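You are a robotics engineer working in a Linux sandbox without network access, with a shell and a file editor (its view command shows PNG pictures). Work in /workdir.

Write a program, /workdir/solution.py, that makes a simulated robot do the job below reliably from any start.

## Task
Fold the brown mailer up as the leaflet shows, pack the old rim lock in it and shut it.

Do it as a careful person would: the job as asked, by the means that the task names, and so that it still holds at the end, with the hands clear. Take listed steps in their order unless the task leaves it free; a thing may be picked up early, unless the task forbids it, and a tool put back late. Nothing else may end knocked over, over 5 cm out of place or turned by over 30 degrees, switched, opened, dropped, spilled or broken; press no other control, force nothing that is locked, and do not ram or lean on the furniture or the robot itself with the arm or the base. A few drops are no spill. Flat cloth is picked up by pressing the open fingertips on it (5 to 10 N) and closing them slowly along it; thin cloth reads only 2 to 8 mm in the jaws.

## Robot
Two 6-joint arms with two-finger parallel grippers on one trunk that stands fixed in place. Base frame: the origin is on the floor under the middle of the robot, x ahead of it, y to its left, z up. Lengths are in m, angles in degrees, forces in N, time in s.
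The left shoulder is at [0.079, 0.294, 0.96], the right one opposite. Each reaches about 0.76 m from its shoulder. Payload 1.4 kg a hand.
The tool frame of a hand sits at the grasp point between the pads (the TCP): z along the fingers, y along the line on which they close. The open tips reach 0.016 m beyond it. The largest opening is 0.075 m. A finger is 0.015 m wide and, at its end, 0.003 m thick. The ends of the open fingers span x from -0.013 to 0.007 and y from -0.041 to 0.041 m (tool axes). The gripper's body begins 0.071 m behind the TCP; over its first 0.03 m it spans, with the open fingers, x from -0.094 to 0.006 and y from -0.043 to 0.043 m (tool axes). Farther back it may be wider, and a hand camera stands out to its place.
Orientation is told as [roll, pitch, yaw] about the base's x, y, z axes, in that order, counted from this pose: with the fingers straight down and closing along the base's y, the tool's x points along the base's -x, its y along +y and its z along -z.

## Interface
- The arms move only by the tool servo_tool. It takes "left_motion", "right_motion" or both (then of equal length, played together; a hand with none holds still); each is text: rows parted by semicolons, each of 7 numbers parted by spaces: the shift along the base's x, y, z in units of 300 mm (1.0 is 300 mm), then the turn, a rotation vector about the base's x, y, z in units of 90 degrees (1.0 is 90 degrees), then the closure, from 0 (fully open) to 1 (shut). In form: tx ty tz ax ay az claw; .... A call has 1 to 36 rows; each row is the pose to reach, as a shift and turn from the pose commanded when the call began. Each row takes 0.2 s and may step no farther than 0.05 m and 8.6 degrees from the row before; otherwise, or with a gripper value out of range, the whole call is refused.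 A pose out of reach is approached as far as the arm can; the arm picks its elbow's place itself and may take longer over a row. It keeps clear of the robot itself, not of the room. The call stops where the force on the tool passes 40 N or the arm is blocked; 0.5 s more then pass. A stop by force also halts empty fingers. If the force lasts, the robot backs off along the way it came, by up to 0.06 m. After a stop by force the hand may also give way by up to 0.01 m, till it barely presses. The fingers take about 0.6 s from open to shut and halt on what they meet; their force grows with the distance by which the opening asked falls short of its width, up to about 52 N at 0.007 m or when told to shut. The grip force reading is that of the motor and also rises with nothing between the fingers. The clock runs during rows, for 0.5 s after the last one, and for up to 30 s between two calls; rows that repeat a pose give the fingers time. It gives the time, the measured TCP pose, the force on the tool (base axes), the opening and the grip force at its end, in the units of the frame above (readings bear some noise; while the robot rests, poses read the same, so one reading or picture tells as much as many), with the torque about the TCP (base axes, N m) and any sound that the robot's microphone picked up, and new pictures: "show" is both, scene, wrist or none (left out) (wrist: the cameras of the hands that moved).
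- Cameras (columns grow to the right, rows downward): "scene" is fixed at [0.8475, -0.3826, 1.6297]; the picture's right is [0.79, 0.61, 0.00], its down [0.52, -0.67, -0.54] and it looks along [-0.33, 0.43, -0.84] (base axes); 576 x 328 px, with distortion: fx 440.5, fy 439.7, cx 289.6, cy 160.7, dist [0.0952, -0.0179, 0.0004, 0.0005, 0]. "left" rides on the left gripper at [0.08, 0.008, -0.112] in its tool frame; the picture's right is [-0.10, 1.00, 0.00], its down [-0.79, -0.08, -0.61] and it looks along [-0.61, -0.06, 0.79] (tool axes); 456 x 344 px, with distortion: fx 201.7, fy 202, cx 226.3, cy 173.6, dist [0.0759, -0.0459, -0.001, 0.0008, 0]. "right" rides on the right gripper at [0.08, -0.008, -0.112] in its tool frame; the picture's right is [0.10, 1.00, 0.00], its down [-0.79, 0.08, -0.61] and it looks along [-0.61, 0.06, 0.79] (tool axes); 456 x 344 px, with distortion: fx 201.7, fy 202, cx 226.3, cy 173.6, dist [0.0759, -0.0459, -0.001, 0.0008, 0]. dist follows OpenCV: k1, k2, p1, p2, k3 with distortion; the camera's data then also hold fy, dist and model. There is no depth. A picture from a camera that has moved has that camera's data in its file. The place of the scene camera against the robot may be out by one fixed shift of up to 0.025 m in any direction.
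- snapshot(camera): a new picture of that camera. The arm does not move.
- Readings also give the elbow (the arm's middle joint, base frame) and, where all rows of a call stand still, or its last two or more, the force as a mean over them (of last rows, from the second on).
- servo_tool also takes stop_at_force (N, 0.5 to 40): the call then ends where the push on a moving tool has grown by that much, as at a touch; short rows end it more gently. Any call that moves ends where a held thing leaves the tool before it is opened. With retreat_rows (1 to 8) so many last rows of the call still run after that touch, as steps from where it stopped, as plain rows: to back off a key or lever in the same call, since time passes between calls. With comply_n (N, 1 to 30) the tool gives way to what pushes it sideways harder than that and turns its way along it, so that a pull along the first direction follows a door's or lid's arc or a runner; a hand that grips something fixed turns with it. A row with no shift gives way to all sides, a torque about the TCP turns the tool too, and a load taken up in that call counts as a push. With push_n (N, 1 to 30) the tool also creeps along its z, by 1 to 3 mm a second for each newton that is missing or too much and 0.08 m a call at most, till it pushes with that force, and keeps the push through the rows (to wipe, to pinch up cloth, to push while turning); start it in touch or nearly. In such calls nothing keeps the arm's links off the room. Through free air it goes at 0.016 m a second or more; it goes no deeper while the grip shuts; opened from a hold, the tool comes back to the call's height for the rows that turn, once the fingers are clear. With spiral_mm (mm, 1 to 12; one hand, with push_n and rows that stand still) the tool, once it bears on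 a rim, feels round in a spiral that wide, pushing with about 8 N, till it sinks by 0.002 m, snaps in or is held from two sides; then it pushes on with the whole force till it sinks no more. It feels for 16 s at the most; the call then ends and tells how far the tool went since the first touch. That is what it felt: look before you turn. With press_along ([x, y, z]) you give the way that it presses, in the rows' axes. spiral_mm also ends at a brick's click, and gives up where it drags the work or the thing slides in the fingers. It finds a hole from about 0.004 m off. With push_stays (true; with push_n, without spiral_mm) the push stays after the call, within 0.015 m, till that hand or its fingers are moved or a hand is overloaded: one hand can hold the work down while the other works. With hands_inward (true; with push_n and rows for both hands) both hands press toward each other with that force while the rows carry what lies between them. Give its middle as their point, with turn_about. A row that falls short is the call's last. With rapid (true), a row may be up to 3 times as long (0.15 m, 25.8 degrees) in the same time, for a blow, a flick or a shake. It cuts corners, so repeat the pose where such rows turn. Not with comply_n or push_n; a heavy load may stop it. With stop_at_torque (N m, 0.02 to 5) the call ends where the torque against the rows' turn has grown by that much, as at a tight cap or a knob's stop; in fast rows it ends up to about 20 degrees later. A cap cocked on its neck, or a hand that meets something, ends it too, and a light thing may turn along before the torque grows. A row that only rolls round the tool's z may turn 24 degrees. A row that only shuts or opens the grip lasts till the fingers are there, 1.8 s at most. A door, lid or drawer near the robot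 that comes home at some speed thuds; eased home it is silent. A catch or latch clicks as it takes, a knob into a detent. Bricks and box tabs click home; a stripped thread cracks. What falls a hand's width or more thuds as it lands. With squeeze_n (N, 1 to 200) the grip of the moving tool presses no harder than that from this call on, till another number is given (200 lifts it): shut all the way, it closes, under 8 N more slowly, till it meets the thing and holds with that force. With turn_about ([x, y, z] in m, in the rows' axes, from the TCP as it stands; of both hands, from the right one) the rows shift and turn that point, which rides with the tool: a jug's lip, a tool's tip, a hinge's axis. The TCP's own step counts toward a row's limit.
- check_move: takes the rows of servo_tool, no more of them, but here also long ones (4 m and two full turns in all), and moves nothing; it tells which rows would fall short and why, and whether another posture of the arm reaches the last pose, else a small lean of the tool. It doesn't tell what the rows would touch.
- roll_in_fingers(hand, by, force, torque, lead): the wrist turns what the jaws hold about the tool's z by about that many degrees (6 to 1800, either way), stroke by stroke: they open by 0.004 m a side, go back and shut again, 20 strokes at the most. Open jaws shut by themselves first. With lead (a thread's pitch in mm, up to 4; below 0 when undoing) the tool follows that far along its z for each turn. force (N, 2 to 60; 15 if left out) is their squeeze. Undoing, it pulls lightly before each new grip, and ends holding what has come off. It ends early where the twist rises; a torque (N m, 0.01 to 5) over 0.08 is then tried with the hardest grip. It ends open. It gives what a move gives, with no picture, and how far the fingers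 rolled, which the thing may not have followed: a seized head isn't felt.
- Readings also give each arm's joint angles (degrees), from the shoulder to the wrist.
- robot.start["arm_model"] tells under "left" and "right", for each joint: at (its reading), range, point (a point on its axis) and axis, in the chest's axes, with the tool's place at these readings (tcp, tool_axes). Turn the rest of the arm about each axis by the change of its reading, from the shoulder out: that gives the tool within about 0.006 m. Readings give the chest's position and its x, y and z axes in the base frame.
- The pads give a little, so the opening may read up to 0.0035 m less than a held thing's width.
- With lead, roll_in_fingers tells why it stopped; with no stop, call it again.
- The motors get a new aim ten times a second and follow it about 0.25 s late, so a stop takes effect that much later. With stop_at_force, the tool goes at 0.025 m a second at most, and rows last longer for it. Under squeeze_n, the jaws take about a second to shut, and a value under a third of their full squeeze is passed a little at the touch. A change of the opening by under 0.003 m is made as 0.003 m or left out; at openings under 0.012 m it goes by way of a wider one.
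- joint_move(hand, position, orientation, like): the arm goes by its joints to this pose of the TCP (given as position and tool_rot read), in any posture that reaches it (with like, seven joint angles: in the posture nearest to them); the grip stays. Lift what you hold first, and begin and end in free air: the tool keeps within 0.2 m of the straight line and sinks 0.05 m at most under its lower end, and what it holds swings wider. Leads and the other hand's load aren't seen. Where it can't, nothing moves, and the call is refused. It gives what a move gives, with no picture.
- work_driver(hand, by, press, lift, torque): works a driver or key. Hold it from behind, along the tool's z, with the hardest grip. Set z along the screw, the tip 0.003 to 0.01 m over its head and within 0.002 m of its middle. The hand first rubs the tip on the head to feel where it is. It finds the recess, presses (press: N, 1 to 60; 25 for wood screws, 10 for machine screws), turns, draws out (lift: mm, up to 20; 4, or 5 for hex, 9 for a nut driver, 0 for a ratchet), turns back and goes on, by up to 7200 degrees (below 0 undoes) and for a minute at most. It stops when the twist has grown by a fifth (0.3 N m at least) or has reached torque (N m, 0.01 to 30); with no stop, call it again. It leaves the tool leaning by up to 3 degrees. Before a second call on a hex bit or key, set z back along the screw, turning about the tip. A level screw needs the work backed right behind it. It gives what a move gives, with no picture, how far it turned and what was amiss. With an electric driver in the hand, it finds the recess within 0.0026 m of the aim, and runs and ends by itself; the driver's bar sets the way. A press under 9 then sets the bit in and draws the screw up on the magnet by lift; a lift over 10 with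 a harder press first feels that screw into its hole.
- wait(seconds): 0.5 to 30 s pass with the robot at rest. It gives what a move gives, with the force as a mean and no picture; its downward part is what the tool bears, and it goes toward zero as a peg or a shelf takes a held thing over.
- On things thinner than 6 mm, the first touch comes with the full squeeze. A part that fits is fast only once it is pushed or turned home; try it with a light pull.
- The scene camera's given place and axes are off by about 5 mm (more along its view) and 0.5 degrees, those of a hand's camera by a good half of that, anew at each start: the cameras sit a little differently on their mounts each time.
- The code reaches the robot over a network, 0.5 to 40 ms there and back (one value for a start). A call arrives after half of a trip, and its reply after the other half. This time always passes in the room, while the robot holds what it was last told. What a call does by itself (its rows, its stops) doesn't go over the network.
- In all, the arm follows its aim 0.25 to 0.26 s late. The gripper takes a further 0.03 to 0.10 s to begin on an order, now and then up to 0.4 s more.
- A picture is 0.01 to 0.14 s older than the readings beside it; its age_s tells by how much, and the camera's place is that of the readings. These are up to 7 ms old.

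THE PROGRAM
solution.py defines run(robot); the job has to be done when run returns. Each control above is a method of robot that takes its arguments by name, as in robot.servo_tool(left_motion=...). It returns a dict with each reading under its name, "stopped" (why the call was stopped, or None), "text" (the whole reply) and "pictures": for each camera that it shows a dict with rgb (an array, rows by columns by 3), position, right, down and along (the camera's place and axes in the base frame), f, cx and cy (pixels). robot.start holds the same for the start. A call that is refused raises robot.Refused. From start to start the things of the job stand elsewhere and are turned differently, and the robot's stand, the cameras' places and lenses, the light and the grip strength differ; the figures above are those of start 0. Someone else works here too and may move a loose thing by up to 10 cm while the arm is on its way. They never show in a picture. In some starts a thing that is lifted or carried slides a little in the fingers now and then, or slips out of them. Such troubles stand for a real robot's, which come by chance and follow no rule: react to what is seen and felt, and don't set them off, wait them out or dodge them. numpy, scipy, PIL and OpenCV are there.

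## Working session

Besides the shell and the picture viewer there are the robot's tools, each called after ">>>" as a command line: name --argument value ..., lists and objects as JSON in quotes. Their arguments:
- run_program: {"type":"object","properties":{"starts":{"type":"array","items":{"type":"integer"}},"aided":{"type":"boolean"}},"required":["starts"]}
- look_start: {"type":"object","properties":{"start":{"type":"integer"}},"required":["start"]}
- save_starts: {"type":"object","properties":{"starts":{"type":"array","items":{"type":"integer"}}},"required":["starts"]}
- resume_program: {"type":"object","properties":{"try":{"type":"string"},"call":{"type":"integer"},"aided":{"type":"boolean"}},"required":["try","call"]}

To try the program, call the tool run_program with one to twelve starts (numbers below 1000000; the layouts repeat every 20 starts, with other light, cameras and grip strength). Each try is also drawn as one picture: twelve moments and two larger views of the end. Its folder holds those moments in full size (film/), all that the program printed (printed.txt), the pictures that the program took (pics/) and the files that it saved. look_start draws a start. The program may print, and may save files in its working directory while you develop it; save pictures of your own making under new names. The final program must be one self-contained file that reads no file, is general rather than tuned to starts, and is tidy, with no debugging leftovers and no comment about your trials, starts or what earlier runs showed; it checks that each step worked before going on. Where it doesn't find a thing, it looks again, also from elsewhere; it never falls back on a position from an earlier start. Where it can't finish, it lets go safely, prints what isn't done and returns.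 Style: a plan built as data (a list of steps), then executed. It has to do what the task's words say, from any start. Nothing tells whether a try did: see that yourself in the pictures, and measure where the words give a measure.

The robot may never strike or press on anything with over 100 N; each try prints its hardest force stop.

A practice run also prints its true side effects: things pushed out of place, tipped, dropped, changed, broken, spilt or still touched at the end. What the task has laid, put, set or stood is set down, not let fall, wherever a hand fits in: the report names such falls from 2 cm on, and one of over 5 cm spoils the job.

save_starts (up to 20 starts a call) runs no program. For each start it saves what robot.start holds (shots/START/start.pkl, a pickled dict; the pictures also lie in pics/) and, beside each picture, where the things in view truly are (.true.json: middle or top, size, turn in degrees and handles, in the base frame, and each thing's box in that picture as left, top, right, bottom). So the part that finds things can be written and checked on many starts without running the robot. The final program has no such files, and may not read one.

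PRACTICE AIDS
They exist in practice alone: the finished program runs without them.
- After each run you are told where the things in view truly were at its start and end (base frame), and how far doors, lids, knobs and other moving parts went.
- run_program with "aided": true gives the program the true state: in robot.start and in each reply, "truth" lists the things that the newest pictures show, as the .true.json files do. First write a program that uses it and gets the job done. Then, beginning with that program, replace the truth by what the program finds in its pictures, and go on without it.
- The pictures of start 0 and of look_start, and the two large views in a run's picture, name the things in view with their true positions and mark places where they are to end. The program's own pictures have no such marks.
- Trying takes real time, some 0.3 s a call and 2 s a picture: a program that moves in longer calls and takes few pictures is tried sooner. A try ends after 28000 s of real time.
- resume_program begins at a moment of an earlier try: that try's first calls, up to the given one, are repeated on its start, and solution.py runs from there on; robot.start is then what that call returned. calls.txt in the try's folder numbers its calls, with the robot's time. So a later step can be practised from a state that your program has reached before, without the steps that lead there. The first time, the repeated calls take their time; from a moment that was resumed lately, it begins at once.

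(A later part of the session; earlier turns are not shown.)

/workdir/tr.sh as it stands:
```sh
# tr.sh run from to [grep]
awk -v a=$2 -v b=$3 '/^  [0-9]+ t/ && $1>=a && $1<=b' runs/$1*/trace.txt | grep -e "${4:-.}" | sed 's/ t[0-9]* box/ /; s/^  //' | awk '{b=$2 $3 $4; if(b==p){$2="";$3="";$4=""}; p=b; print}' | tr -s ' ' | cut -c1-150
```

>>> run_program --starts '[420,441,424,426,428,435,436,437,438,453]' --aided true

```text
start 420: the program ran to its end; ended at 1166 s after 738 calls; force stops 0; side effects: none; picture: runs/111_start420/film.png
truly, at the start (base frame, m): brown mailer middle [0.443, 0.029, 0.741], turned -53.0 degrees; old rim lock middle [0.684, -0.074, 0.75], turned -79.0 degrees; brown mailer inside top [0.447, 0.031, 0.743], turned -53.0 degrees; brown mailer left front ear middle [0.322, 0.07, 0.741], turned to -0.0 degrees (shut 90.0, open 0.0); brown mailer left inner wall middle [0.344, 0.162, 0.741], turned to 0.0 degrees (shut 90.0, open 0.0); brown mailer left wall top middle [0.359, 0.141, 0.741], turned to -0.0 degrees (shut 90.0, open 0.0); brown mailer left outer wall middle [0.376, 0.119, 0.741], turned to -0.0 degrees (shut 90.0, open 0.0); brown mailer front wall middle [0.385, -0.015, 0.741], turned to 0.0 degrees (shut 90.0, open 0.0); brown mailer left back ear middle [0.437, 0.157, 0.741], turned to 0.0 degrees (shut 90.0, open 0.0); brown mailer back wall middle [0.502, 0.073, 0.741], turned to -0.0 degrees (shut 90.0, open 0.0); brown mailer right front ear middle [0.449, -0.099, 0.741], turned to -0.0 degrees (shut 90.0, open 0.0); brown mailer left lid wing middle [0.504, 0.192, 0.741], turned to 0.0 degrees (shut 90.0, open 0.0); brown mailer right outer wall middle [0.511, -0.061, 0.741], turned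 to -0.0 degrees (shut 90.0, open 0.0); brown mailer lid middle [0.56, 0.116, 0.741], turned to -0.0 degrees (shut 90.0, open 0.0); brown mailer right wall top middle [0.527, -0.083, 0.741], turned to 0.0 degrees (shut 90.0, open 0.0); brown mailer right back ear middle [0.565, -0.013, 0.741], turned to 0.0 degrees (shut 90.0, open 0.0)
truly, at the end (base frame, m): brown mailer middle [0.323, 0.205, 0.741], turned 155.0 degrees; brown mailer inside top [0.321, 0.202, 0.743], turned 155.0 degrees; brown mailer right wall top middle [0.245, 0.241, 0.789], turned to 93.7 degrees (shut 90.0, open 0.0); brown mailer lid middle [0.323, 0.205, 0.787], turned to 91.3 degrees (shut 90.0, open 0.0); brown mailer right lid wing middle [0.252, 0.237, 0.77], turned to 88.6 degrees (shut 90.0, open 0.0); brown mailer right inner wall middle [0.249, 0.239, 0.766], turned to 85.5 degrees (shut 90.0, open 0.0); brown mailer right outer wall middle [0.242, 0.242, 0.766], turned to 89.4 degrees (shut 90.0, open 0.0); brown mailer front wall middle [0.344, 0.251, 0.765], turned to 89.0 degrees (shut 90.0, open 0.0); brown mailer tuck flap middle [0.342, 0.248, 0.764], turned to 88.1 degrees (shut 90.0, open 0.0); brown mailer back wall middle [0.302, 0.161, 0.766], turned to 91.5 degrees (shut 90.0, open 0.0); brown mailer left wall top middle [0.4, 0.17, 0.789], turned to 94.1 degrees (shut 90.0, open 0.0); brown mailer left inner wall middle [0.397, 0.171, 0.766], turned to 85.1 degrees (shut 90.0, open 0.0); brown mailer left outer wall middle [0.403, 0.168, 0.766], turned to 89.4 degrees (shut 90.0, open 0.0)
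truly, parts that move: brown mailer left front ear turns from 90 (shut) to 0 (open) degrees: -0 at the start, -0 to 153.8 on the way, 89.4 at the end; brown mailer left inner wall turns from 90 (shut) to 0 (open) degrees: 0 at the start, 0 to 111.4 on the way, 85.1 at the end; brown mailer left wall top turns from 90 (shut) to 0 (open) degrees: -0 at the start, -0 to 96.1 on the way, 94.1 at the end; brown mailer left outer wall turns from 90 (shut) to 0 (open) degrees: -0 at the start, -0 to 90 on the way, 89.4 at the end; brown mailer front wall turns from 90 (shut) to 0 (open) degrees: 0 at the start, -0.2 to 117.8 on the way, 89 at the end; brown mailer left back ear turns from 90 (shut) to 0 (open) degrees: 0 at the start, -76.9 to 147.9 on the way, 89.4 at the end; brown mailer back wall turns from 90 (shut) to 0 (open) degrees: -0 at the start, -0 to 160.2 on the way, 91.5 at the end; brown mailer right front ear turns from 90 (shut) to 0 (open) degrees: -0 at the start, -0 to 156.9 on the way, 89.4 at the end

start 441: the program ran to its end; ended at 1257 s after 835 calls; force stops 0; side effects: none; picture: runs/111_start441/film.png
truly, at the start (base frame, m): brown mailer middle [0.336, 0.317, 0.741], turned -9.0 degrees; old rim lock middle [0.599, 0.351, 0.75], turned -3.0 degrees; brown mailer inside top [0.336, 0.321, 0.743], turned -9.0 degrees; brown mailer back wall middle [0.347, 0.39, 0.741], turned to -0.0 degrees (shut 90.0, open 0.0); brown mailer lid middle [0.358, 0.461, 0.741], turned to -0.0 degrees (shut 90.0, open 0.0); brown mailer left back ear middle [0.242, 0.405, 0.741], turned to 0.0 degrees (shut 90.0, open 0.0); brown mailer right back ear middle [0.451, 0.373, 0.741], turned to 0.0 degrees (shut 90.0, open 0.0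); brown mailer left lid wing middle [0.265, 0.476, 0.741], turned to 0.0 degrees (shut 90.0, open 0.0); brown mailer left outer wall middle [0.225, 0.334, 0.741], turned to -0.0 degrees (shut 90.0, open 0.0); brown mailer right lid wing middle [0.451, 0.448, 0.741], turned to 0.0 degrees (shut 90.0, open 0.0); brown mailer front wall middle [0.325, 0.245, 0.741], turned to 0.0 degrees (shut 90.0, open 0.0); brown mailer right outer wall middle [0.447, 0.301, 0.741], turned to -0.0 degrees (shut 90.0, open 0.0); brown mailer left wall top middle [0.198, 0.338, 0.741], turned to -0.0 degrees (shut 90.0, open 0.0); brown mailer tuck flap middle [0.368, 0.529, 0.741], turned to -0.0 degrees (shut 90.0, open 0.0); brown mailer right wall top middle [0.474, 0.297, 0.741], turned to 0.0 degrees (shut 90.0, open 0.0); brown mailer left front ear middle [0.22, 0.262, 0.741], turned to -0.0 degrees (shut 90.0, open 0.0)
truly, at the end (base frame, m): brown mailer middle [0.366, 0.253, 0.741], turned 172.0 degrees; brown mailer inside top [0.366, 0.249, 0.743], turned 172.0 degrees; brown mailer right wall top middle [0.282, 0.264, 0.789], turned to 89.1 degrees (shut 90.0, open 0.0); brown mailer lid middle [0.366, 0.252, 0.787], turned to 91.3 degrees (shut 90.0, open 0.0); brown mailer right lid wing middle [0.289, 0.263, 0.77], turned to 88.6 degrees (shut 90.0, open 0.0); brown mailer right inner wall middle [0.286, 0.264, 0.766], turned to 90.0 degrees (shut 90.0, open 0.0); brown mailer right outer wall middle [0.278, 0.265, 0.766], turned to 89.4 degrees (shut 90.0, open 0.0); brown mailer front wall middle [0.373, 0.302, 0.765], turned to 89.1 degrees (shut 90.0, open 0.0); brown mailer tuck flap middle [0.373, 0.299, 0.764], turned to 88.1 degrees (shut 90.0, open 0.0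); brown mailer back wall middle [0.359, 0.204, 0.766], turned to 91.5 degrees (shut 90.0, open 0.0); brown mailer left wall top middle [0.451, 0.241, 0.789], turned to 91.9 degrees (shut 90.0, open 0.0); brown mailer left inner wall middle [0.447, 0.241, 0.766], turned to 87.2 degrees (shut 90.0, open 0.0); brown mailer left outer wall middle [0.454, 0.24, 0.766], turned to 89.4 degrees (shut 90.0, open 0.0); mailer leaflet middle [0.368, 0.658, 0.873], turned -4.0 degrees
truly, parts that move: brown mailer back wall turns from 90 (shut) to 0 (open) degrees: -0 at the start, -0 to 161.1 on the way, 91.5 at the end; brown mailer lid turns from 90 (shut) to 0 (open) degrees: -0 at the start, -47.2 to 91.3 on the way, 91.3 at the end; brown mailer left back ear turns from 90 (shut) to 0 (open) degrees: 0 at the start, -78.9 to 154.3 on the way, 89.4 at the end; brown mailer right back ear turns from 90 (shut) to 0 (open) degrees: 0 at the start, -78.9 to 148.1 on the way, 89.4 at the end; brown mailer left lid wing turns from 90 (shut) to 0 (open) degrees: 0 at the start, -1.1 to 144.7 on the way, 88.6 at the end; brown mailer left outer wall turns from 90 (shut) to 0 (open) degrees: -0 at the start, -0 to 90.5 on the way, 89.4 at the end; brown mailer right lid wing turns from 90 (shut) to 0 (open) degrees: 0 at the start, 0 to 147.6 on the way, 88.6 at the end; brown mailer front wall turns from 90 (shut) to 0 (open) degrees: 0 at the start, 0 to 107.6 on the way, 89.1 at the end
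raise the front wall: stopped in row 1 (right hand): the arm was blocked (hand on something outside); the commanded pose is now the measured one
raise the back wall: the lock may be in the way
shut the lid: the lid did not follow
shut the lid: the lid did not follow

start 424: the program ran to its end; ended at 1144 s after 725 calls; force stops 0; side effects: none; picture: runs/111_start424/film.png
truly, at the start (base frame, m): brown mailer middle [0.291, 0.089, 0.741], turned -10.0 degrees; old rim lock middle [0.548, -0.124, 0.75], turned 168.0 degrees; brown mailer inside top [0.292, 0.093, 0.743], turned -10.0 degrees; brown mailer lid middle [0.316, 0.233, 0.741], turned to -0.0 degrees (shut 90.0, open 0.0); brown mailer back wall middle [0.304, 0.162, 0.741], turned to -0.0 degrees (shut 90.0, open 0.0); brown mailer right lid wing middle [0.409, 0.217, 0.741], turned to 0.0 degrees (shut 90.0, open 0.0); brown mailer tuck flap middle [0.328, 0.3, 0.741], turned to -0.0 degrees (shut 90.0, open 0.0); brown mailer right back ear middle [0.408, 0.142, 0.741], turned to 0.0 degrees (shut 90.0, open 0.0); brown mailer left lid wing middle [0.224, 0.249, 0.741], turned to 0.0 degrees (shut 90.0, open 0.0); brown mailer left back ear middle [0.199, 0.178, 0.741], turned to 0.0 degrees (shut 90.0, open 0.0); brown mailer right outer wall middle [0.402, 0.07, 0.741], turned to -0.0 degrees (shut 90.0, open 0.0); brown mailer right wall top middle [0.429, 0.065, 0.741], turned to 0.0 degrees (shut 90.0, open 0.0); brown mailer left outer wall middle [0.181, 0.108, 0.741], turned to -0.0 degrees (shut 90.0, open 0.0); brown mailer right inner wall middle [0.455, 0.061, 0.741], turned to 0.0 degrees (shut 90.0, open 0.0); brown mailer front wall middle [0.279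, 0.017, 0.741], turned to 0.0 degrees (shut 90.0, open 0.0); brown mailer left wall top middle [0.154, 0.113, 0.741], turned to -0.0 degrees (shut 90.0, open 0.0)
truly, at the end (base frame, m): brown mailer middle [0.412, 0.16, 0.741], turned 60.0 degrees; brown mailer inside top [0.409, 0.162, 0.743], turned 60.0 degrees; brown mailer right wall top middle [0.455, 0.233, 0.789], turned to 89.2 degrees (shut 90.0, open 0.0); brown mailer right lid wing middle [0.451, 0.226, 0.77], turned to 88.6 degrees (shut 90.0, open 0.0); brown mailer lid middle [0.412, 0.16, 0.787], turned to 91.5 degrees (shut 90.0, open 0.0); brown mailer right inner wall middle [0.453, 0.23, 0.766], turned to 90.0 degrees (shut 90.0, open 0.0); brown mailer right outer wall middle [0.457, 0.236, 0.766], turned to 89.4 degrees (shut 90.0, open 0.0); brown mailer back wall middle [0.37, 0.184, 0.766], turned to 91.3 degrees (shut 90.0, open 0.0); mailer leaflet middle [0.592, 0.341, 0.873], turned -51.0 degrees; brown mailer left wall top middle [0.369, 0.086, 0.789], turned to 91.4 degrees (shut 90.0, open 0.0); brown mailer tuck flap middle [0.453, 0.136, 0.764], turned to 87.9 degrees (shut 90.0, open 0.0); brown mailer front wall middle [0.455, 0.134, 0.765], turned to 89.2 degrees (shut 90.0, open 0.0); brown mailer left outer wall middle [0.367, 0.083, 0.766], turned to 89.4 degrees (shut 90.0, open 0.0); brown mailer left inner wall middle [0.371, 0.089, 0.766], turned to 87.7 degrees (shut 90.0, open 0.0)
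truly, parts that move: brown mailer lid turns from 90 (shut) to 0 (open) degrees: -0 at the start, -41.2 to 91.5 on the way, 91.5 at the end; brown mailer back wall turns from 90 (shut) to 0 (open) degrees: -0 at the start, -0 to 160.4 on the way, 91.3 at the end; brown mailer right lid wing turns from 90 (shut) to 0 (open) degrees: 0 at the start, -5 to 147 on the way, 88.6 at the end; brown mailer tuck flap turns from 90 (shut) to 0 (open) degrees: -0 at the start, -0 to 118.9 on the way, 87.9 at the end; brown mailer right back ear turns from 90 (shut) to 0 (open) degrees: 0 at the start, -77.7 to 150 on the way, 89.4 at the end; brown mailer left lid wing turns from 90 (shut) to 0 (open) degrees: 0 at the start, -0.5 to 151.2 on the way, 88.9 at the end; brown mailer left back ear turns from 90 (shut) to 0 (open) degrees: 0 at the start, -77.7 to 158.9 on the way, 89.4 at the end; brown mailer right outer wall turns from 90 (shut) to 0 (open) degrees: -0 at the start, -0 to 90.5 on the way, 89.4 at the end

start 426: the program ran to its end; ended at 1051 s after 666 calls; force stops 0; side effects: none; picture: runs/111_start426/film.png
truly, at the start (base frame, m): brown mailer middle [0.44, 0.061, 0.741], turned -20.0 degrees; old rim lock middle [0.625, -0.109, 0.75], turned -138.0 degrees; brown mailer inside top [0.441, 0.065, 0.743], turned -20.0 degrees; brown mailer left back ear middle [0.365, 0.165, 0.741], turned to 0.0 degrees (shut 90.0, open 0.0); brown mailer left outer wall middle [0.334, 0.1, 0.741], turned to -0.0 degrees (shut 90.0, open 0.0); brown mailer left lid wing middle [0.401, 0.231, 0.741], turned to 0.0 degrees (shut 90.0, open 0.0); brown mailer left wall top middle [0.308, 0.109, 0.741], turned to -0.0 degrees (shut 90.0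, open 0.0); brown mailer left inner wall middle [0.283, 0.118, 0.741], turned to 0.0 degrees (shut 90.0, open 0.0); brown mailer back wall middle [0.465, 0.131, 0.741], turned to -0.0 degrees (shut 90.0, open 0.0); brown mailer lid middle [0.489, 0.198, 0.741], turned to -0.0 degrees (shut 90.0, open 0.0); brown mailer left front ear middle [0.315, 0.03, 0.741], turned to -0.0 degrees (shut 90.0, open 0.0); brown mailer front wall middle [0.415, -0.007, 0.741], turned to 0.0 degrees (shut 90.0, open 0.0); brown mailer tuck flap middle [0.513, 0.262, 0.741], turned to -0.0 degrees (shut 90.0, open 0.0); brown mailer right front ear middle [0.515, -0.043, 0.741], turned to -0.0 degrees (shut 90.0, open 0.0); brown mailer right back ear middle [0.564, 0.093, 0.741], turned to 0.0 degrees (shut 90.0, open 0.0); brown mailer right lid wing middle [0.578, 0.167, 0.741], turned to 0.0 degrees (shut 90.0, open 0.0)
truly, at the end (base frame, m): brown mailer inside top [0.445, 0.097, 0.743], turned 150.0 degrees; brown mailer right wall top middle [0.373, 0.144, 0.789], turned to 90.0 degrees (shut 90.0, open 0.0); brown mailer lid middle [0.447, 0.1, 0.787], turned to 91.4 degrees (shut 90.0, open 0.0); brown mailer right lid wing middle [0.38, 0.139, 0.77], turned to 89.1 degrees (shut 90.0, open 0.0); brown mailer right inner wall middle [0.377, 0.142, 0.766], turned to 89.2 degrees (shut 90.0, open 0.0); brown mailer right outer wall middle [0.37, 0.145, 0.766], turned to 89.4 degrees (shut 90.0, open 0.0); brown mailer back wall middle [0.423, 0.059, 0.766], turned to 91.4 degrees (shut 90.0, open 0.0); brown mailer tuck flap middle [0.47, 0.141, 0.764], turned to 88.0 degrees (shut 90.0, open 0.0); brown mailer front wall middle [0.472, 0.144, 0.765], turned to 89.1 degrees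 (shut 90.0, open 0.0); brown mailer left wall top middle [0.521, 0.058, 0.79], turned to 88.6 degrees (shut 90.0, open 0.0); brown mailer left lid wing middle [0.514, 0.062, 0.77], turned to 88.6 degrees (shut 90.0, open 0.0); brown mailer left inner wall middle [0.518, 0.06, 0.766], turned to 90.6 degrees (shut 90.0, open 0.0); brown mailer left outer wall middle [0.524, 0.056, 0.766], turned to 89.4 degrees (shut 90.0, open 0.0); mailer leaflet middle [0.564, 0.433, 0.873], turned -35.0 degrees
truly, parts that move: brown mailer left back ear turns from 90 (shut) to 0 (open) degrees: 0 at the start, -78 to 147.1 on the way, 89.4 at the end; brown mailer left outer wall turns from 90 (shut) to 0 (open) degrees: -0 at the start, -2.1 to 90 on the way, 89.4 at the end; brown mailer left lid wing turns from 90 (shut) to 0 (open) degrees: 0 at the start, -6.2 to 148.5 on the way, 88.6 at the end; brown mailer left wall top turns from 90 (shut) to 0 (open) degrees: -0 at the start, -0 to 93.1 on the way, 88.6 at the end; brown mailer left inner wall turns from 90 (shut) to 0 (open) degrees: 0 at the start, 0 to 111.6 on the way, 90.6 at the end; brown mailer back wall turns from 90 (shut) to 0 (open) degrees: -0 at the start, -0 to 160.5 on the way, 91.4 at the end; brown mailer lid turns from 90 (shut) to 0 (open) degrees: -0 at the start, -43.1 to 91.4 on the way, 91.4 at the end; brown mailer left front ear turns from 90 (shut) to 0 (open) degrees: -0 at the start, -0 to 154.2 on the way, 89.4 at the end
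fold the left back ear in: the card did not give way

start 428: the program ran to its end; ended at 1228 s after 828 calls; force stops 0; side effects: none; picture: runs/111_start428/film.png
truly, at the start (base frame, m): brown mailer middle [0.247, 0.28, 0.741], turned -25.0 degrees; old rim lock middle [0.545, 0.376, 0.75], turned -109.0 degrees; brown mailer inside top [0.248, 0.284, 0.743], turned -25.0 degrees; brown mailer right front ear middle [0.312, 0.17, 0.741], turned to -0.0 degrees (shut 90.0, open 0.0); brown mailer back wall middle [0.278, 0.347, 0.741], turned to -0.0 degrees (shut 90.0, open 0.0); brown mailer lid middle [0.309, 0.412, 0.741], turned to -0.0 degrees (shut 90.0, open 0.0); brown mailer front wall middle [0.216, 0.214, 0.741], turned to 0.0 degrees (shut 90.0, open 0.0); brown mailer left back ear middle [0.182, 0.391, 0.741], turned to 0.0 degrees (shut 90.0, open 0.0); brown mailer left lid wing middle [0.224, 0.453, 0.741], turned to 0.0 degrees (shut 90.0, open 0.0); brown mailer right back ear middle [0.373, 0.3, 0.741], turned to 0.0 degrees (shut 90.0, open 0.0); brown mailer right lid wing middle [0.394, 0.373, 0.741], turned to 0.0 degrees (shut 90.0, open 0.0); brown mailer right outer wall middle [0.349, 0.232, 0.741], turned to -0.0 degrees (shut 90.0, open 0.0); brown mailer right wall top middle [0.373, 0.221, 0.741], turned to 0.0 degrees (shut 90.0, open 0.0); brown mailer tuck flap middle [0.338, 0.473, 0.741], turned to -0.0 degrees (shut 90.0, open 0.0); brown mailer left outer wall middle [0.145, 0.328, 0.741], turned to -0.0 degrees (shut 90.0, open 0.0); brown mailer right inner wall middle [0.397, 0.209, 0.741], turned to 0.0 degrees (shut 90.0, open 0.0)
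truly, at the end (base frame, m): brown mailer middle [0.371, 0.289, 0.741], turned 170.0 degrees; brown mailer inside top [0.37, 0.285, 0.743], turned 170.0 degrees; brown mailer right wall top middle [0.287, 0.303, 0.789], turned to 93.2 degrees (shut 90.0, open 0.0); brown mailer right lid wing middle [0.295, 0.301, 0.77], turned to 88.6 degrees (shut 90.0, open 0.0); brown mailer lid middle [0.371, 0.288, 0.787], turned to 91.5 degrees (shut 90.0, open 0.0); brown mailer right outer wall middle [0.284, 0.304, 0.766], turned to 89.4 degrees (shut 90.0, open 0.0); brown mailer right inner wall middle [0.291, 0.302, 0.766], turned to 85.9 degrees (shut 90.0, open 0.0); brown mailer back wall middle [0.363, 0.241, 0.766], turned to 91.3 degrees (shut 90.0, open 0.0); brown mailer front wall middle [0.379, 0.338, 0.765], turned to 89.2 degrees (shut 90.0, open 0.0); brown mailer tuck flap middle [0.379, 0.335, 0.764], turned to 87.9 degrees (shut 90.0, open 0.0); brown mailer left wall top middle [0.455, 0.275, 0.789], turned to 90.5 degrees (shut 90.0, open 0.0); brown mailer left lid wing middle [0.447, 0.275, 0.77], turned to 90.0 degrees (shut 90.0, open 0.0); brown mailer left inner wall middle [0.451, 0.275, 0.766], turned to 88.7 degrees (shut 90.0, open 0.0); brown mailer left outer wall middle [0.458, 0.274, 0.766], turned to 89.4 degrees (shut 90.0, open 0.0); mailer leaflet middle [0.389, 0.668, 0.873], turned -18.0 degrees
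truly, parts that move: brown mailer right front ear turns from 90 (shut) to 0 (open) degrees: -0 at the start, -0 to 153.5 on the way, 89.4 at the end; brown mailer back wall turns from 90 (shut) to 0 (open) degrees: -0 at the start, -0 to 160.7 on the way, 91.3 at the end; brown mailer lid turns from 90 (shut) to 0 (open) degrees: -0 at the start, -43 to 91.5 on the way, 91.5 at the end; brown mailer front wall turns from 90 (shut) to 0 (open) degrees: 0 at the start, 0 to 116.4 on the way, 89.2 at the end; brown mailer left back ear turns from 90 (shut) to 0 (open) degrees: 0 at the start, -78.6 to 150.4 on the way, 89.4 at the end; brown mailer left lid wing turns from 90 (shut) to 0 (open) degrees: 0 at the start, -0.5 to 152.1 on the way, 90 at the end; brown mailer right back ear turns from 90 (shut) to 0 (open) degrees: 0 at the start, -78.6 to 154.7 on the way, 89.4 at the end; brown mailer right lid wing turns from 90 (shut) to 0 (open) degrees: 0 at the start, -0.1 to 147.8 on the way, 88.6 at the end
raise the back wall: the lock may be in the way

start 435: the program ran to its end; ended at 1024 s after 662 calls; force stops 0; side effects: none; picture: runs/111_start435/film.png
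truly, at the start (base frame, m): brown mailer middle [0.252, 0.246, 0.741], turned -14.0 degrees; old rim lock middle [0.59, 0.274, 0.75], turned -154.0 degrees; brown mailer inside top [0.253, 0.25, 0.743], turned -14.0 degrees; brown mailer right front ear middle [0.337, 0.15, 0.741], turned to -0.0 degrees (shut 90.0, open 0.0); brown mailer front wall middle [0.234, 0.175, 0.741], turned to 0.0 degrees (shut 90.0, open 0.0); brown mailer lid middle [0.288, 0.387, 0.741], turned to -0.0 degrees (shut 90.0, open 0.0); brown mailer tuck flap middle [0.305, 0.453, 0.741], turned to -0.0 degrees (shut 90.0, open 0.0); brown mailer left lid wing middle [0.197, 0.411, 0.741], turned to 0.0 degrees (shut 90.0, open 0.0); brown mailer back wall middle [0.27, 0.317, 0.741], turned to -0.0 degrees (shut 90.0, open 0.0); brown mailer right lid wing middle [0.379, 0.365, 0.741], turned to 0.0 degrees (shut 90.0, open 0.0); mailer leaflet middle [0.364, 0.633, 0.873], turned -19.0 degrees; brown mailer left back ear middle [0.167, 0.342, 0.741], turned to 0.0 degrees (shut 90.0, open 0.0); brown mailer right outer wall middle [0.361, 0.218, 0.741], turned to -0.0 degrees (shut 90.0, open 0.0); brown mailer right wall top middle [0.388, 0.212, 0.741], turned to 0.0 degrees (shut 90.0, open 0.0); brown mailer left front ear middle [0.131, 0.202, 0.741], turned to -0.0 degrees (shut 90.0, open 0.0); brown mailer right back ear middle [0.373, 0.29, 0.741], turned to 0.0 degrees (shut 90.0, open 0.0)
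truly, at the end (base frame, m): brown mailer middle [0.336, 0.236, 0.741], turned 158.0 degrees; brown mailer inside top [0.335, 0.232, 0.743], turned 158.0 degrees; brown mailer right wall top middle [0.257, 0.268, 0.789], turned to 94.0 degrees (shut 90.0, open 0.0); brown mailer lid middle [0.336, 0.236, 0.787], turned to 91.5 degrees (shut 90.0, open 0.0); brown mailer right lid wing middle [0.264, 0.264, 0.77], turned to 88.9 degrees (shut 90.0, open 0.0); brown mailer right inner wall middle [0.26, 0.266, 0.766], turned to 85.2 degrees (shut 90.0, open 0.0); brown mailer right outer wall middle [0.254, 0.269, 0.766], turned to 89.4 degrees (shut 90.0, open 0.0); brown mailer front wall middle [0.354, 0.282, 0.765], turned to 89.2 degrees (shut 90.0, open 0.0); brown mailer tuck flap middle [0.353, 0.28, 0.764], turned to 87.9 degrees (shut 90.0, open 0.0); brown mailer back wall middle [0.318, 0.191, 0.766], turned to 91.3 degrees (shut 90.0, open 0.0); brown mailer left wall top middle [0.415, 0.205, 0.79], turned to 87.5 degrees (shut 90.0, open 0.0); brown mailer left inner wall middle [0.412, 0.206, 0.766], turned to 91.6 degrees (shut 90.0, open 0.0); brown mailer left outer wall middle [0.418, 0.203, 0.766], turned to 89.4 degrees (shut 90.0, open 0.0); mailer leaflet middle [0.364, 0.633, 0.873], turned -19.0 degrees
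truly, parts that move: brown mailer right front ear turns from 90 (shut) to 0 (open) degrees: -0 at the start, -0 to 157.7 on the way, 89.4 at the end; brown mailer front wall turns from 90 (shut) to 0 (open) degrees: 0 at the start, 0 to 114.1 on the way, 89.2 at the end; brown mailer lid turns from 90 (shut) to 0 (open) degrees: -0 at the start, -44.7 to 91.5 on the way, 91.5 at the end; brown mailer tuck flap turns from 90 (shut) to 0 (open) degrees: -0 at the start, -0.1 to 116.3 on the way, 87.9 at the end; brown mailer left lid wing turns from 90 (shut) to 0 (open) degrees: 0 at the start, -1.5 to 149.6 on the way, 88.6 at the end; brown mailer back wall turns from 90 (shut) to 0 (open) degrees: -0 at the start, -0 to 161 on the way, 91.3 at the end; brown mailer right lid wing turns from 90 (shut) to 0 (open) degrees: 0 at the start, -0.1 to 151.1 on the way, 88.9 at the end; brown mailer left back ear turns from 90 (shut) to 0 (open) degrees: 0 at the start, -78.9 to 153.6 on the way, 89.4 at the end

start 436: the program ran to its end; ended at 929 s after 633 calls; force stops 0; side effects: none; picture: runs/111_start436/film.png
truly, at the start (base frame, m): brown mailer middle [0.291, 0.155, 0.741], turned -48.0 degrees; old rim lock middle [0.563, 0.015, 0.75], turned 61.0 degrees; brown mailer inside top [0.294, 0.158, 0.743], turned -48.0 degrees; brown mailer left lid wing middle [0.338, 0.322, 0.741], turned to 0.0 degrees (shut 90.0, open 0.0); brown mailer left back ear middle [0.275, 0.282, 0.741], turned to 0.0 degrees (shut 90.0, open 0.0); brown mailer lid middle [0.4, 0.252, 0.741], turned to -0.0 degrees (shut 90.0, open 0.0); brown mailer back wall middle [0.346, 0.204, 0.741], turned to -0.0 degrees (shut 90.0, open 0.0); brown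 mailer left outer wall middle [0.217, 0.239, 0.741], turned to -0.0 degrees (shut 90.0, open 0.0); brown mailer left wall top middle [0.198, 0.259, 0.741], turned to -0.0 degrees (shut 90.0, open 0.0); brown mailer left inner wall middle [0.181, 0.279, 0.741], turned to 0.0 degrees (shut 90.0, open 0.0); brown mailer tuck flap middle [0.451, 0.297, 0.741], turned to -0.0 degrees (shut 90.0, open 0.0); brown mailer left front ear middle [0.167, 0.186, 0.741], turned to -0.0 degrees (shut 90.0, open 0.0); brown mailer right lid wing middle [0.463, 0.182, 0.741], turned to 0.0 degrees (shut 90.0, open 0.0); brown mailer front wall middle [0.237, 0.106, 0.741], turned to 0.0 degrees (shut 90.0, open 0.0); brown mailer right back ear middle [0.416, 0.124, 0.741], turned to 0.0 degrees (shut 90.0, open 0.0); mailer leaflet middle [0.549, 0.474, 0.873], turned -29.0 degrees
truly, at the end (base frame, m): brown mailer middle [0.344, 0.167, 0.741], turned -123.0 degrees; brown mailer inside top [0.347, 0.165, 0.743], turned -123.0 degrees; brown mailer lid middle [0.344, 0.167, 0.787], turned to 91.4 degrees (shut 90.0, open 0.0); brown mailer right wall top middle [0.297, 0.096, 0.789], turned to 90.8 degrees (shut 90.0, open 0.0); brown mailer front wall middle [0.302, 0.195, 0.765], turned to 89.1 degrees (shut 90.0, open 0.0); brown mailer tuck flap middle [0.305, 0.193, 0.764], turned to 88.1 degrees (shut 90.0, open 0.0); brown mailer left wall top middle [0.391, 0.238, 0.789], turned to 93.5 degrees (shut 90.0, open 0.0); brown mailer right lid wing middle [0.302, 0.102, 0.77], turned to 88.6 degrees (shut 90.0, open 0.0); brown mailer right inner wall middle [0.299, 0.099, 0.766], turned to 88.3 degrees (shut 90.0, open 0.0); brown mailer right outer wall middle [0.295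, 0.093, 0.766], turned to 89.4 degrees (shut 90.0, open 0.0); brown mailer back wall middle [0.385, 0.14, 0.766], turned to 91.4 degrees (shut 90.0, open 0.0); brown mailer left inner wall middle [0.389, 0.235, 0.766], turned to 85.6 degrees (shut 90.0, open 0.0); brown mailer left outer wall middle [0.393, 0.241, 0.766], turned to 89.4 degrees (shut 90.0, open 0.0); mailer leaflet middle [0.549, 0.474, 0.873], turned -29.0 degrees
truly, parts that move: brown mailer left lid wing turns from 90 (shut) to 0 (open) degrees: 0 at the start, -0.2 to 158.7 on the way, 93.5 at the end; brown mailer left back ear turns from 90 (shut) to 0 (open) degrees: 0 at the start, -78.1 to 150.4 on the way, 89.4 at the end; brown mailer lid turns from 90 (shut) to 0 (open) degrees: -0 at the start, -47.2 to 91.4 on the way, 91.4 at the end; brown mailer back wall turns from 90 (shut) to 0 (open) degrees: -0 at the start, -0 to 160.5 on the way, 91.4 at the end; brown mailer left outer wall turns from 90 (shut) to 0 (open) degrees: -0 at the start, -0 to 90 on the way, 89.4 at the end; brown mailer left wall top turns from 90 (shut) to 0 (open) degrees: -0 at the start, -1.1 to 98.3 on the way, 93.5 at the end; brown mailer left inner wall turns from 90 (shut) to 0 (open) degrees: 0 at the start, -1.1 to 110.7 on the way, 85.6 at the end; brown mailer tuck flap turns from 90 (shut) to 0 (open) degrees: -0 at the start, -0 to 122 on the way, 88.1 at the end

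start 437: the program ran to its end; ended at 1510 s after 941 calls; force stops 1, the hardest at 40 N; side effects: none; picture: runs/111_start437/film.png
truly, at the start (base frame, m): brown mailer middle [0.337, 0.133, 0.741], turned -30.0 degrees; old rim lock middle [0.524, 0.013, 0.75], turned -128.0 degrees; brown mailer inside top [0.339, 0.137, 0.743], turned -30.0 degrees; brown mailer front wall middle [0.301, 0.07, 0.741], turned to 0.0 degrees (shut 90.0, open 0.0); brown mailer back wall middle [0.373, 0.197, 0.741], turned to -0.0 degrees (shut 90.0, open 0.0); brown mailer left back ear middle [0.28, 0.248, 0.741], turned to 0.0 degrees (shut 90.0, open 0.0); brown mailer right front ear middle [0.394, 0.018, 0.741], turned to -0.0 degrees (shut 90.0, open 0.0); brown mailer left outer wall middle [0.239, 0.189, 0.741], turned to -0.0 degrees (shut 90.0, open 0.0); brown mailer lid middle [0.409, 0.26, 0.741], turned to -0.0 degrees (shut 90.0, open 0.0); brown mailer left lid wing middle [0.327, 0.307, 0.741], turned to 0.0 degrees (shut 90.0, open 0.0); brown mailer left wall top middle [0.215, 0.202, 0.741], turned to -0.0 degrees (shut 90.0, open 0.0); brown mailer left inner wall middle [0.192, 0.215, 0.741], turned to 0.0 degrees (shut 90.0, open 0.0); brown mailer left front ear middle [0.209, 0.123, 0.741], turned to -0.0 degrees (shut 90.0, open 0.0); brown mailer right back ear middle [0.465, 0.144, 0.741], turned to 0.0 degrees (shut 90.0, open 0.0); brown mailer tuck flap middle [0.442, 0.319, 0.741], turned to -0.0 degrees (shut 90.0, open 0.0); brown mailer right lid wing middle [0.491, 0.214, 0.741], turned to 0.0 degrees (shut 90.0, open 0.0)
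truly, at the end (base frame, m): brown mailer middle [0.424, 0.166, 0.741], turned 57.0 degrees; brown mailer inside top [0.421, 0.168, 0.743], turned 57.0 degrees; brown mailer right wall top middle [0.47, 0.237, 0.789], turned to 90.3 degrees (shut 90.0, open 0.0); brown mailer lid middle [0.424, 0.166, 0.787], turned to 91.5 degrees (shut 90.0, open 0.0); brown mailer right lid wing middle [0.466, 0.231, 0.77], turned to 88.6 degrees (shut 90.0, open 0.0); brown mailer right inner wall middle [0.468, 0.234, 0.766], turned to 88.8 degrees (shut 90.0, open 0.0); brown mailer right outer wall middle [0.472, 0.24, 0.766], turned to 89.4 degrees (shut 90.0, open 0.0); brown mailer back wall middle [0.383, 0.192, 0.766], turned to 91.3 degrees (shut 90.0, open 0.0); brown mailer tuck flap middle [0.463, 0.14, 0.764], turned to 87.9 degrees (shut 90.0, open 0.0); brown mailer front wall middle [0.466, 0.138, 0.765], turned to 89.2 degrees (shut 90.0, open 0.0); brown mailer left wall top middle [0.377, 0.094, 0.789], turned to 91.2 degrees (shut 90.0, open 0.0); brown mailer left lid wing middle [0.381, 0.101, 0.77], turned to 88.6 degrees (shut 90.0, open 0.0); brown mailer left inner wall middle [0.38, 0.097, 0.766], turned to 87.9 degrees (shut 90.0, open 0.0); brown mailer left outer wall middle [0.376, 0.091, 0.766], turned to 89.4 degrees (shut 90.0, open 0.0); mailer leaflet middle [0.679, 0.428, 0.873], turned -50.0 degrees
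truly, parts that move: brown mailer front wall turns from 90 (shut) to 0 (open) degrees: 0 at the start, 0 to 103.6 on the way, 89.2 at the end; brown mailer back wall turns from 90 (shut) to 0 (open) degrees: -0 at the start, -0 to 160.3 on the way, 91.3 at the end; brown mailer left back ear turns from 90 (shut) to 0 (open) degrees: 0 at the start, -77.3 to 146.7 on the way, 89.4 at the end; brown mailer right front ear turns from 90 (shut) to 0 (open) degrees: -0 at the start, -1.7 to 157 on the way, 89.4 at the end; brown mailer left outer wall turns from 90 (shut) to 0 (open) degrees: -0 at the start, -5.8 to 90.1 on the way, 89.4 at the end; brown mailer lid turns from 90 (shut) to 0 (open) degrees: -0 at the start, -43.6 to 91.5 on the way, 91.5 at the end; brown mailer left lid wing turns from 90 (shut) to 0 (open) degrees: 0 at the start, -2.7 to 149.8 on the way, 88.6 at the end; brown mailer left wall top turns from 90 (shut) to 0 (open) degrees: -0 at the start, -7.1 to 96.3 on the way, 91.2 at the end
raise the front wall: stopped in row 6 (right hand): the force on the tool passed its limit at 40 N (the readings are from after the stop); the commanded pose is now the measured one
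fold the left back ear in: the card did not give way

start 438: the program ran to its end; ended at 1030 s after 666 calls; force stops 0; side effects: none; picture: runs/111_start438/film.png
truly, at the start (base frame, m): brown mailer middle [0.322, 0.023, 0.741], turned -73.0 degrees; old rim lock middle [0.569, -0.189, 0.75], turned -48.0 degrees; brown mailer inside top [0.326, 0.024, 0.743], turned -73.0 degrees; brown mailer left outer wall middle [0.288, 0.13, 0.741], turned to -0.0 degrees (shut 90.0, open 0.0); brown mailer left wall top middle [0.28, 0.156, 0.741], turned to -0.0 degrees (shut 90.0, open 0.0); brown mailer left back ear middle [0.359, 0.146, 0.741], turned to 0.0 degrees (shut 90.0, open 0.0); brown mailer left inner wall middle [0.272, 0.182, 0.741], turned to 0.0 degrees (shut 90.0, open 0.0); brown mailer left front ear middle [0.221, 0.103, 0.741], turned to -0.0 degrees (shut 90.0, open 0.0); brown mailer right inner wall middle [0.372, -0.136, 0.741], turned to 0.0 degrees (shut 90.0, open 0.0); brown mailer back wall middle [0.392, 0.045, 0.741], turned to -0.0 degrees (shut 90.0, open 0.0); brown mailer right wall top middle [0.364, -0.11, 0.741], turned to 0.0 degrees (shut 90.0, open 0.0); brown mailer left lid wing middle [0.433, 0.157, 0.741], turned to 0.0 degrees (shut 90.0, open 0.0); brown mailer right front ear middle [0.285, -0.1, 0.741], turned to -0.0 degrees (shut 90.0, open 0.0); brown mailer front wall middle [0.252, 0.001, 0.741], turned to 0.0 degrees (shut 90.0, open 0.0); brown mailer right outer wall middle [0.356, -0.084, 0.741], turned to -0.0 degrees (shut 90.0, open 0.0); brown mailer lid middle [0.461, 0.067, 0.741], turned to -0.0 degrees (shut 90.0, open 0.0)
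truly, at the end (base frame, m): brown mailer inside top [0.359, -0.014, 0.743], turned -61.0 degrees; brown mailer left wall top middle [0.314, 0.059, 0.789], turned to 93.6 degrees (shut 90.0, open 0.0); brown mailer lid middle [0.356, -0.016, 0.787], turned to 91.5 degrees (shut 90.0, open 0.0); brown mailer left inner wall middle [0.316, 0.055, 0.766], turned to 85.6 degrees (shut 90.0, open 0.0); brown mailer left outer wall middle [0.313, 0.062, 0.766], turned to 89.4 degrees (shut 90.0, open 0.0); brown mailer back wall middle [0.398, 0.008, 0.766], turned to 91.3 degrees (shut 90.0, open 0.0); brown mailer front wall middle [0.312, -0.04, 0.765], turned to 89.2 degrees (shut 90.0, open 0.0); brown mailer right wall top middle [0.396, -0.091, 0.789], turned to 90.4 degrees (shut 90.0, open 0.0); brown mailer right lid wing middle [0.393, -0.084, 0.77], turned to 88.6 degrees (shut 90.0, open 0.0); brown mailer right inner wall middle [0.394, -0.087, 0.766], turned to 88.8 degrees (shut 90.0, open 0.0); brown mailer right outer wall middle [0.398, -0.094, 0.766], turned to 89.4 degrees (shut 90.0, open 0.0); mailer leaflet middle [0.577, 0.292, 0.873], turned -42.0 degrees
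truly, parts that move: brown mailer left outer wall turns from 90 (shut) to 0 (open) degrees: -0 at the start, -0 to 90.5 on the way, 89.4 at the end; brown mailer left wall top turns from 90 (shut) to 0 (open) degrees: -0 at the start, -0 to 98.3 on the way, 93.6 at the end; brown mailer left back ear turns from 90 (shut) to 0 (open) degrees: 0 at the start, -55.2 to 150.9 on the way, 89.4 at the end; brown mailer left inner wall turns from 90 (shut) to 0 (open) degrees: 0 at the start, 0 to 111.3 on the way, 85.6 at the end; brown mailer left front ear turns from 90 (shut) to 0 (open) degrees: -0 at the start, -0 to 155.7 on the way, 89.4 at the end; brown mailer right inner wall turns from 90 (shut) to 0 (open) degrees: 0 at the start, 0 to 112 on the way, 88.8 at the end; brown mailer back wall turns from 90 (shut) to 0 (open) degrees: -0 at the start, -0 to 153.7 on the way, 91.3 at the end; brown mailer right wall top turns from 90 (shut) to 0 (open) degrees: 0 at the start, 0 to 90.6 on the way, 90.4 at the end

start 453: the program ran to its end; ended at 1317 s after 816 calls; force stops 0; side effects: none; picture: runs/111_start453/film.png
truly, at the start (base frame, m): brown mailer middle [0.495, 0.178, 0.741], turned -104.0 degrees; old rim lock middle [0.537, -0.188, 0.75], turned -57.0 degrees; brown mailer inside top [0.499, 0.177, 0.743], turned -104.0 degrees; brown mailer left front ear middle [0.451, 0.298, 0.741], turned to -0.0 degrees (shut 90.0, open 0.0); brown mailer left inner wall middle [0.535, 0.34, 0.741], turned to 0.0 degrees (shut 90.0, open 0.0); brown mailer left wall top middle [0.529, 0.314, 0.741], turned to -0.0 degrees (shut 90.0, open 0.0); brown mailer front wall middle [0.424, 0.196, 0.741], turned to 0.0 degrees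 (shut 90.0, open 0.0); brown mailer left outer wall middle [0.522, 0.287, 0.741], turned to -0.0 degrees (shut 90.0, open 0.0)
truly, at the end (base frame, m): brown mailer middle [0.435, 0.031, 0.741], turned 65.0 degrees; brown mailer inside top [0.431, 0.033, 0.743], turned 65.0 degrees; brown mailer right wall top middle [0.471, 0.108, 0.789], turned to 94.0 degrees (shut 90.0, open 0.0); brown mailer right lid wing middle [0.467, 0.101, 0.77], turned to 88.9 degrees (shut 90.0, open 0.0); brown mailer right outer wall middle [0.472, 0.111, 0.766], turned to 89.4 degrees (shut 90.0, open 0.0); brown mailer right inner wall middle [0.469, 0.105, 0.766], turned to 85.2 degrees (shut 90.0, open 0.0); brown mailer lid middle [0.435, 0.031, 0.787], turned to 91.5 degrees (shut 90.0, open 0.0); brown mailer back wall middle [0.391, 0.052, 0.766], turned to 91.3 degrees (shut 90.0, open 0.0); brown mailer front wall middle [0.48, 0.01, 0.765], turned to 89.2 degrees (shut 90.0, open 0.0); brown mailer tuck flap middle [0.477, 0.011, 0.764], turned to 87.9 degrees (shut 90.0, open 0.0); brown mailer left wall top middle [0.399, -0.046, 0.789], turned to 92.9 degrees (shut 90.0, open 0.0); brown mailer left outer wall middle [0.398, -0.049, 0.766], turned to 89.4 degrees (shut 90.0, open 0.0); brown mailer left lid wing middle [0.402, -0.039, 0.77], turned to 88.6 degrees (shut 90.0, open 0.0); brown mailer left inner wall middle [0.401, -0.043, 0.766], turned to 86.3 degrees (shut 90.0, open 0.0); mailer leaflet middle [0.826, 0.284, 0.873], turned -75.0 degrees
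truly, parts that move: brown mailer left front ear turns from 90 (shut) to 0 (open) degrees: -0 at the start, -1.7 to 155.4 on the way, 89.4 at the end; brown mailer left inner wall turns from 90 (shut) to 0 (open) degrees: 0 at the start, 0 to 111.4 on the way, 86.3 at the end; brown mailer left wall top turns from 90 (shut) to 0 (open) degrees: -0 at the start, -0 to 93.1 on the way, 92.9 at the end; brown mailer front wall turns from 90 (shut) to 0 (open) degrees: 0 at the start, 0 to 111.2 on the way, 89.2 at the end; brown mailer left outer wall turns from 90 (shut) to 0 (open) degrees: -0 at the start, -0 to 90 on the way, 89.4 at the end; brown mailer left back ear turns from 90 (shut) to 0 (open) degrees: 0 at the start, -78.7 to 147.4 on the way, 89.4 at the end; brown mailer back wall turns from 90 (shut) to 0 (open) degrees: -0 at the start, -0 to 160.7 on the way, 91.3 at the end; brown mailer left lid wing turns from 90 (shut) to 0 (open) degrees: 0 at the start, -1.3 to 145.5 on the way, 88.6 at the end
raise the front wall: stopped in row 1 (right hand): the arm was blocked (hand on something outside); the commanded pose is now the measured one
pack the lock: stopped in row 5 (right hand): the held thing left the tool; the commanded pose is now the measured one
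```

```bash
cd /workdir; grep -n "40 N\|passed its" -B6 -A3 runs/111_start437/out.txt | cut -c1-130 | head -24; n=$(grep -o "TROUBLE [0-9]* stopped" runs/111_start437/out.txt | head -1 | cut -d' ' -f2); bash tr.sh 111_start437 $((n-8)) $((n+6)); grep "^survey" runs/111_start437/out.txt;  grep "^survey" runs/107_start417/out.txt; echo; grep -n "did not follow" -B6 -A4 runs/111_start441/out.txt | cut -c1-110; grep -n "left the tool" -B7 -A22 runs/111_start453/out.txt | cut -c1-100 | head -40
```

```text
44-   look 332 err(0 2 0) cov1.00 fr 0/8
45-   look 343 err(-1 2 0) cov1.00 fr 0/8
46- carried left(0 0 3) 1 to(310 97 -4) miss(0 -1 0)
47- > raise the front wall: right m7 opt 23/3
48-   look 347 err(0 2 0) cov1.00 fr 0/8
49-   look 353 err(-1 2 0) cov1.00 fr 0/8
50:    355 stopped in row 6 (right hand): the force on the tool passed its limit at 40 N (the reading
51:TROUBLE 355 stopped in row 6 (right hand): the force on the tool passed its limit at 40 N (the readings are from after the stop
52-MARK 366 t678 stage 2
53-   look 369 err(-1 3 0) cov1.00 fr 0/8
54- > raise the front wall: right m9 opt 23/3
348 (310 96 -4) |l(29 19 15) e(0 0 0) w0 
349 |l(26 21 1) e(-4 2 -2) w0
350 |r(-41 -109 50) e(-1 0 0) w0
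354 |r(-44 -110 -13) e(-4 -1 5) w0
355 (310 94 -5) |r(-39 -96 13) e(0 -25 -1) w0 |l(28 20 5) e(-1 -1 2) w0 tilt=3
358 (310 95 -5) |l(28 19 5) e(0 0 0) w0 |r(-38 -96 13) e(0 0 1) w0 
359 |r(-38 -96 13) e(0 0 0) w0
360 |r(-38 -96 13) e(0 0 0) w0
361 (310 94 -5) |r(-23 -115 92) e(1 -1 0) w0 tilt=0

92-    738 left : row 4 (row 4: the arm would meet the other arm; short by 0.004 m and 0.0 degrees) (37 25 0 9
93-    739 left : row 1 (row 1: the arm would meet the other arm; short by 0.013 m and 0.0 degrees) (37 25 0 9
94-    740 left : row 1 (row 1: the arm would meet the other arm; short by 0.015 m and 0.0 degrees) (37 25 0 9
95-    741 left : row 1 (row 1: the arm would meet the other arm; short by 0.016 m and 0.0 degrees) (37 25 0 9
96-    742 left : row 1 (row 1: the arm would meet the other arm; short by 0.016 m and 0.0 degrees) (37 25 0 9
97-    743 left : row 1 (row 1: the arm would meet the other arm; short by 0.016 m and 0.0 degrees) (37 25 0 9
98:TROUBLE 743 the lid did not follow
99-    748 left : row 1 (row 1: the arm would meet the other arm; short by 0.023 m and 0.0 degrees) (37 25 0 9
100-    749 left : row 1 (row 1: the arm would meet the other arm; short by 0.035 m and 0.0 degrees) (37 25 0 
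101-MARK 752 t1168 stage 10
102-  seat (-7 3 12)179
--
104-    761 left : row 4 (row 4: the arm would meet the other arm; short by 0.005 m and 0.0 degrees) (37 25 0 
105-    762 left : row 1 (row 1: the arm would meet the other arm; short by 0.014 m and 0.0 degrees) (37 25 0 
106-    763 left : row 1 (row 1: the arm would meet the other arm; short by 0.015 m and 0.0 degrees) (37 25 0 
107-    764 left : row 1 (row 1: the arm would meet the other arm; short by 0.015 m and 0.0 degrees) (37 25 0 
108-    765 left : row 1 (row 1: the arm would meet the other arm; short by 0.014 m and 0.0 degrees) (37 25 0 
109-    766 left : row 1 (row 1: the arm would meet the other arm; short by 0.014 m and 0.0 degrees) (37 25 0 
110:TROUBLE 766 the lid did not follow
111-    771 left : row 1 (row 1: the arm would meet the other arm; short by 0.023 m and 0.0 degrees) (37 25 0 
112-    772 left : row 1 (row 1: the arm would meet the other arm; short by 0.035 m and 0.0 degrees) (37 25 0 
113-MARK 775 t1194 stage 10
114-  seat (-7 3 12)179
41-MARK 563 t946 stage 5
42- > roll the right side wall over: right m25 opt 4/10
43-    583 heard: click
44-MARK 599 t1000 stage 7
45-   lock 602 True cov0.65 (-4 3 1)
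46- > pack the lock: right m25 opt 7/6
47-   lock 607 True cov0.86 (-2 3 0)
48:    611 stopped in row 5 (right hand): the held thing left the tool; the commanded pose is now th
49:TROUBLE 611 stopped in row 5 (right hand): the held thing left the tool; the commanded pose is no
50-MARK 619 t1027 stage 7
51-   lock 625 True cov0.63 (-4 3 1)
52- > pack the lock: right m25 opt 7/6
53-   lock 629 True cov0.87 (-3 4 -1)
54-    633 lock at (533 -186 823) -62.0
55-    634 lock at (441 167 832) 79.0
56-    640 lock at (440 164 826) 79.0
57-    641 lock at (439 162 753) 79.0
58-MARK 650 t1058 stage 8
59-  seat (-1 -1 12)179
60-   look 655 err(3 0 0) cov0.92 lfe 81/89
61-    660 lock at (442 181 753) -85.0
62- carried left(25 -50 31) 12 to(438 183 -265) miss(1 -1 2)
63- > fold the left wing in: right m25 opt 0/3
64-MARK 701 t1144 stage 8
65-  seat (0 -4 12)179
66-    711 lock at (439 30 753) -115.0
67- carried left(25 -50 31) 8 to(436 30 -293) miss(-2 2 -1)
68- > fold the right wing in: left m25 opt 0/6
69-MARK 750 t1232 stage 9
70- > fold the tuck flap: right m25 opt 3/0
71-MARK 769 t1262 stage 10
```

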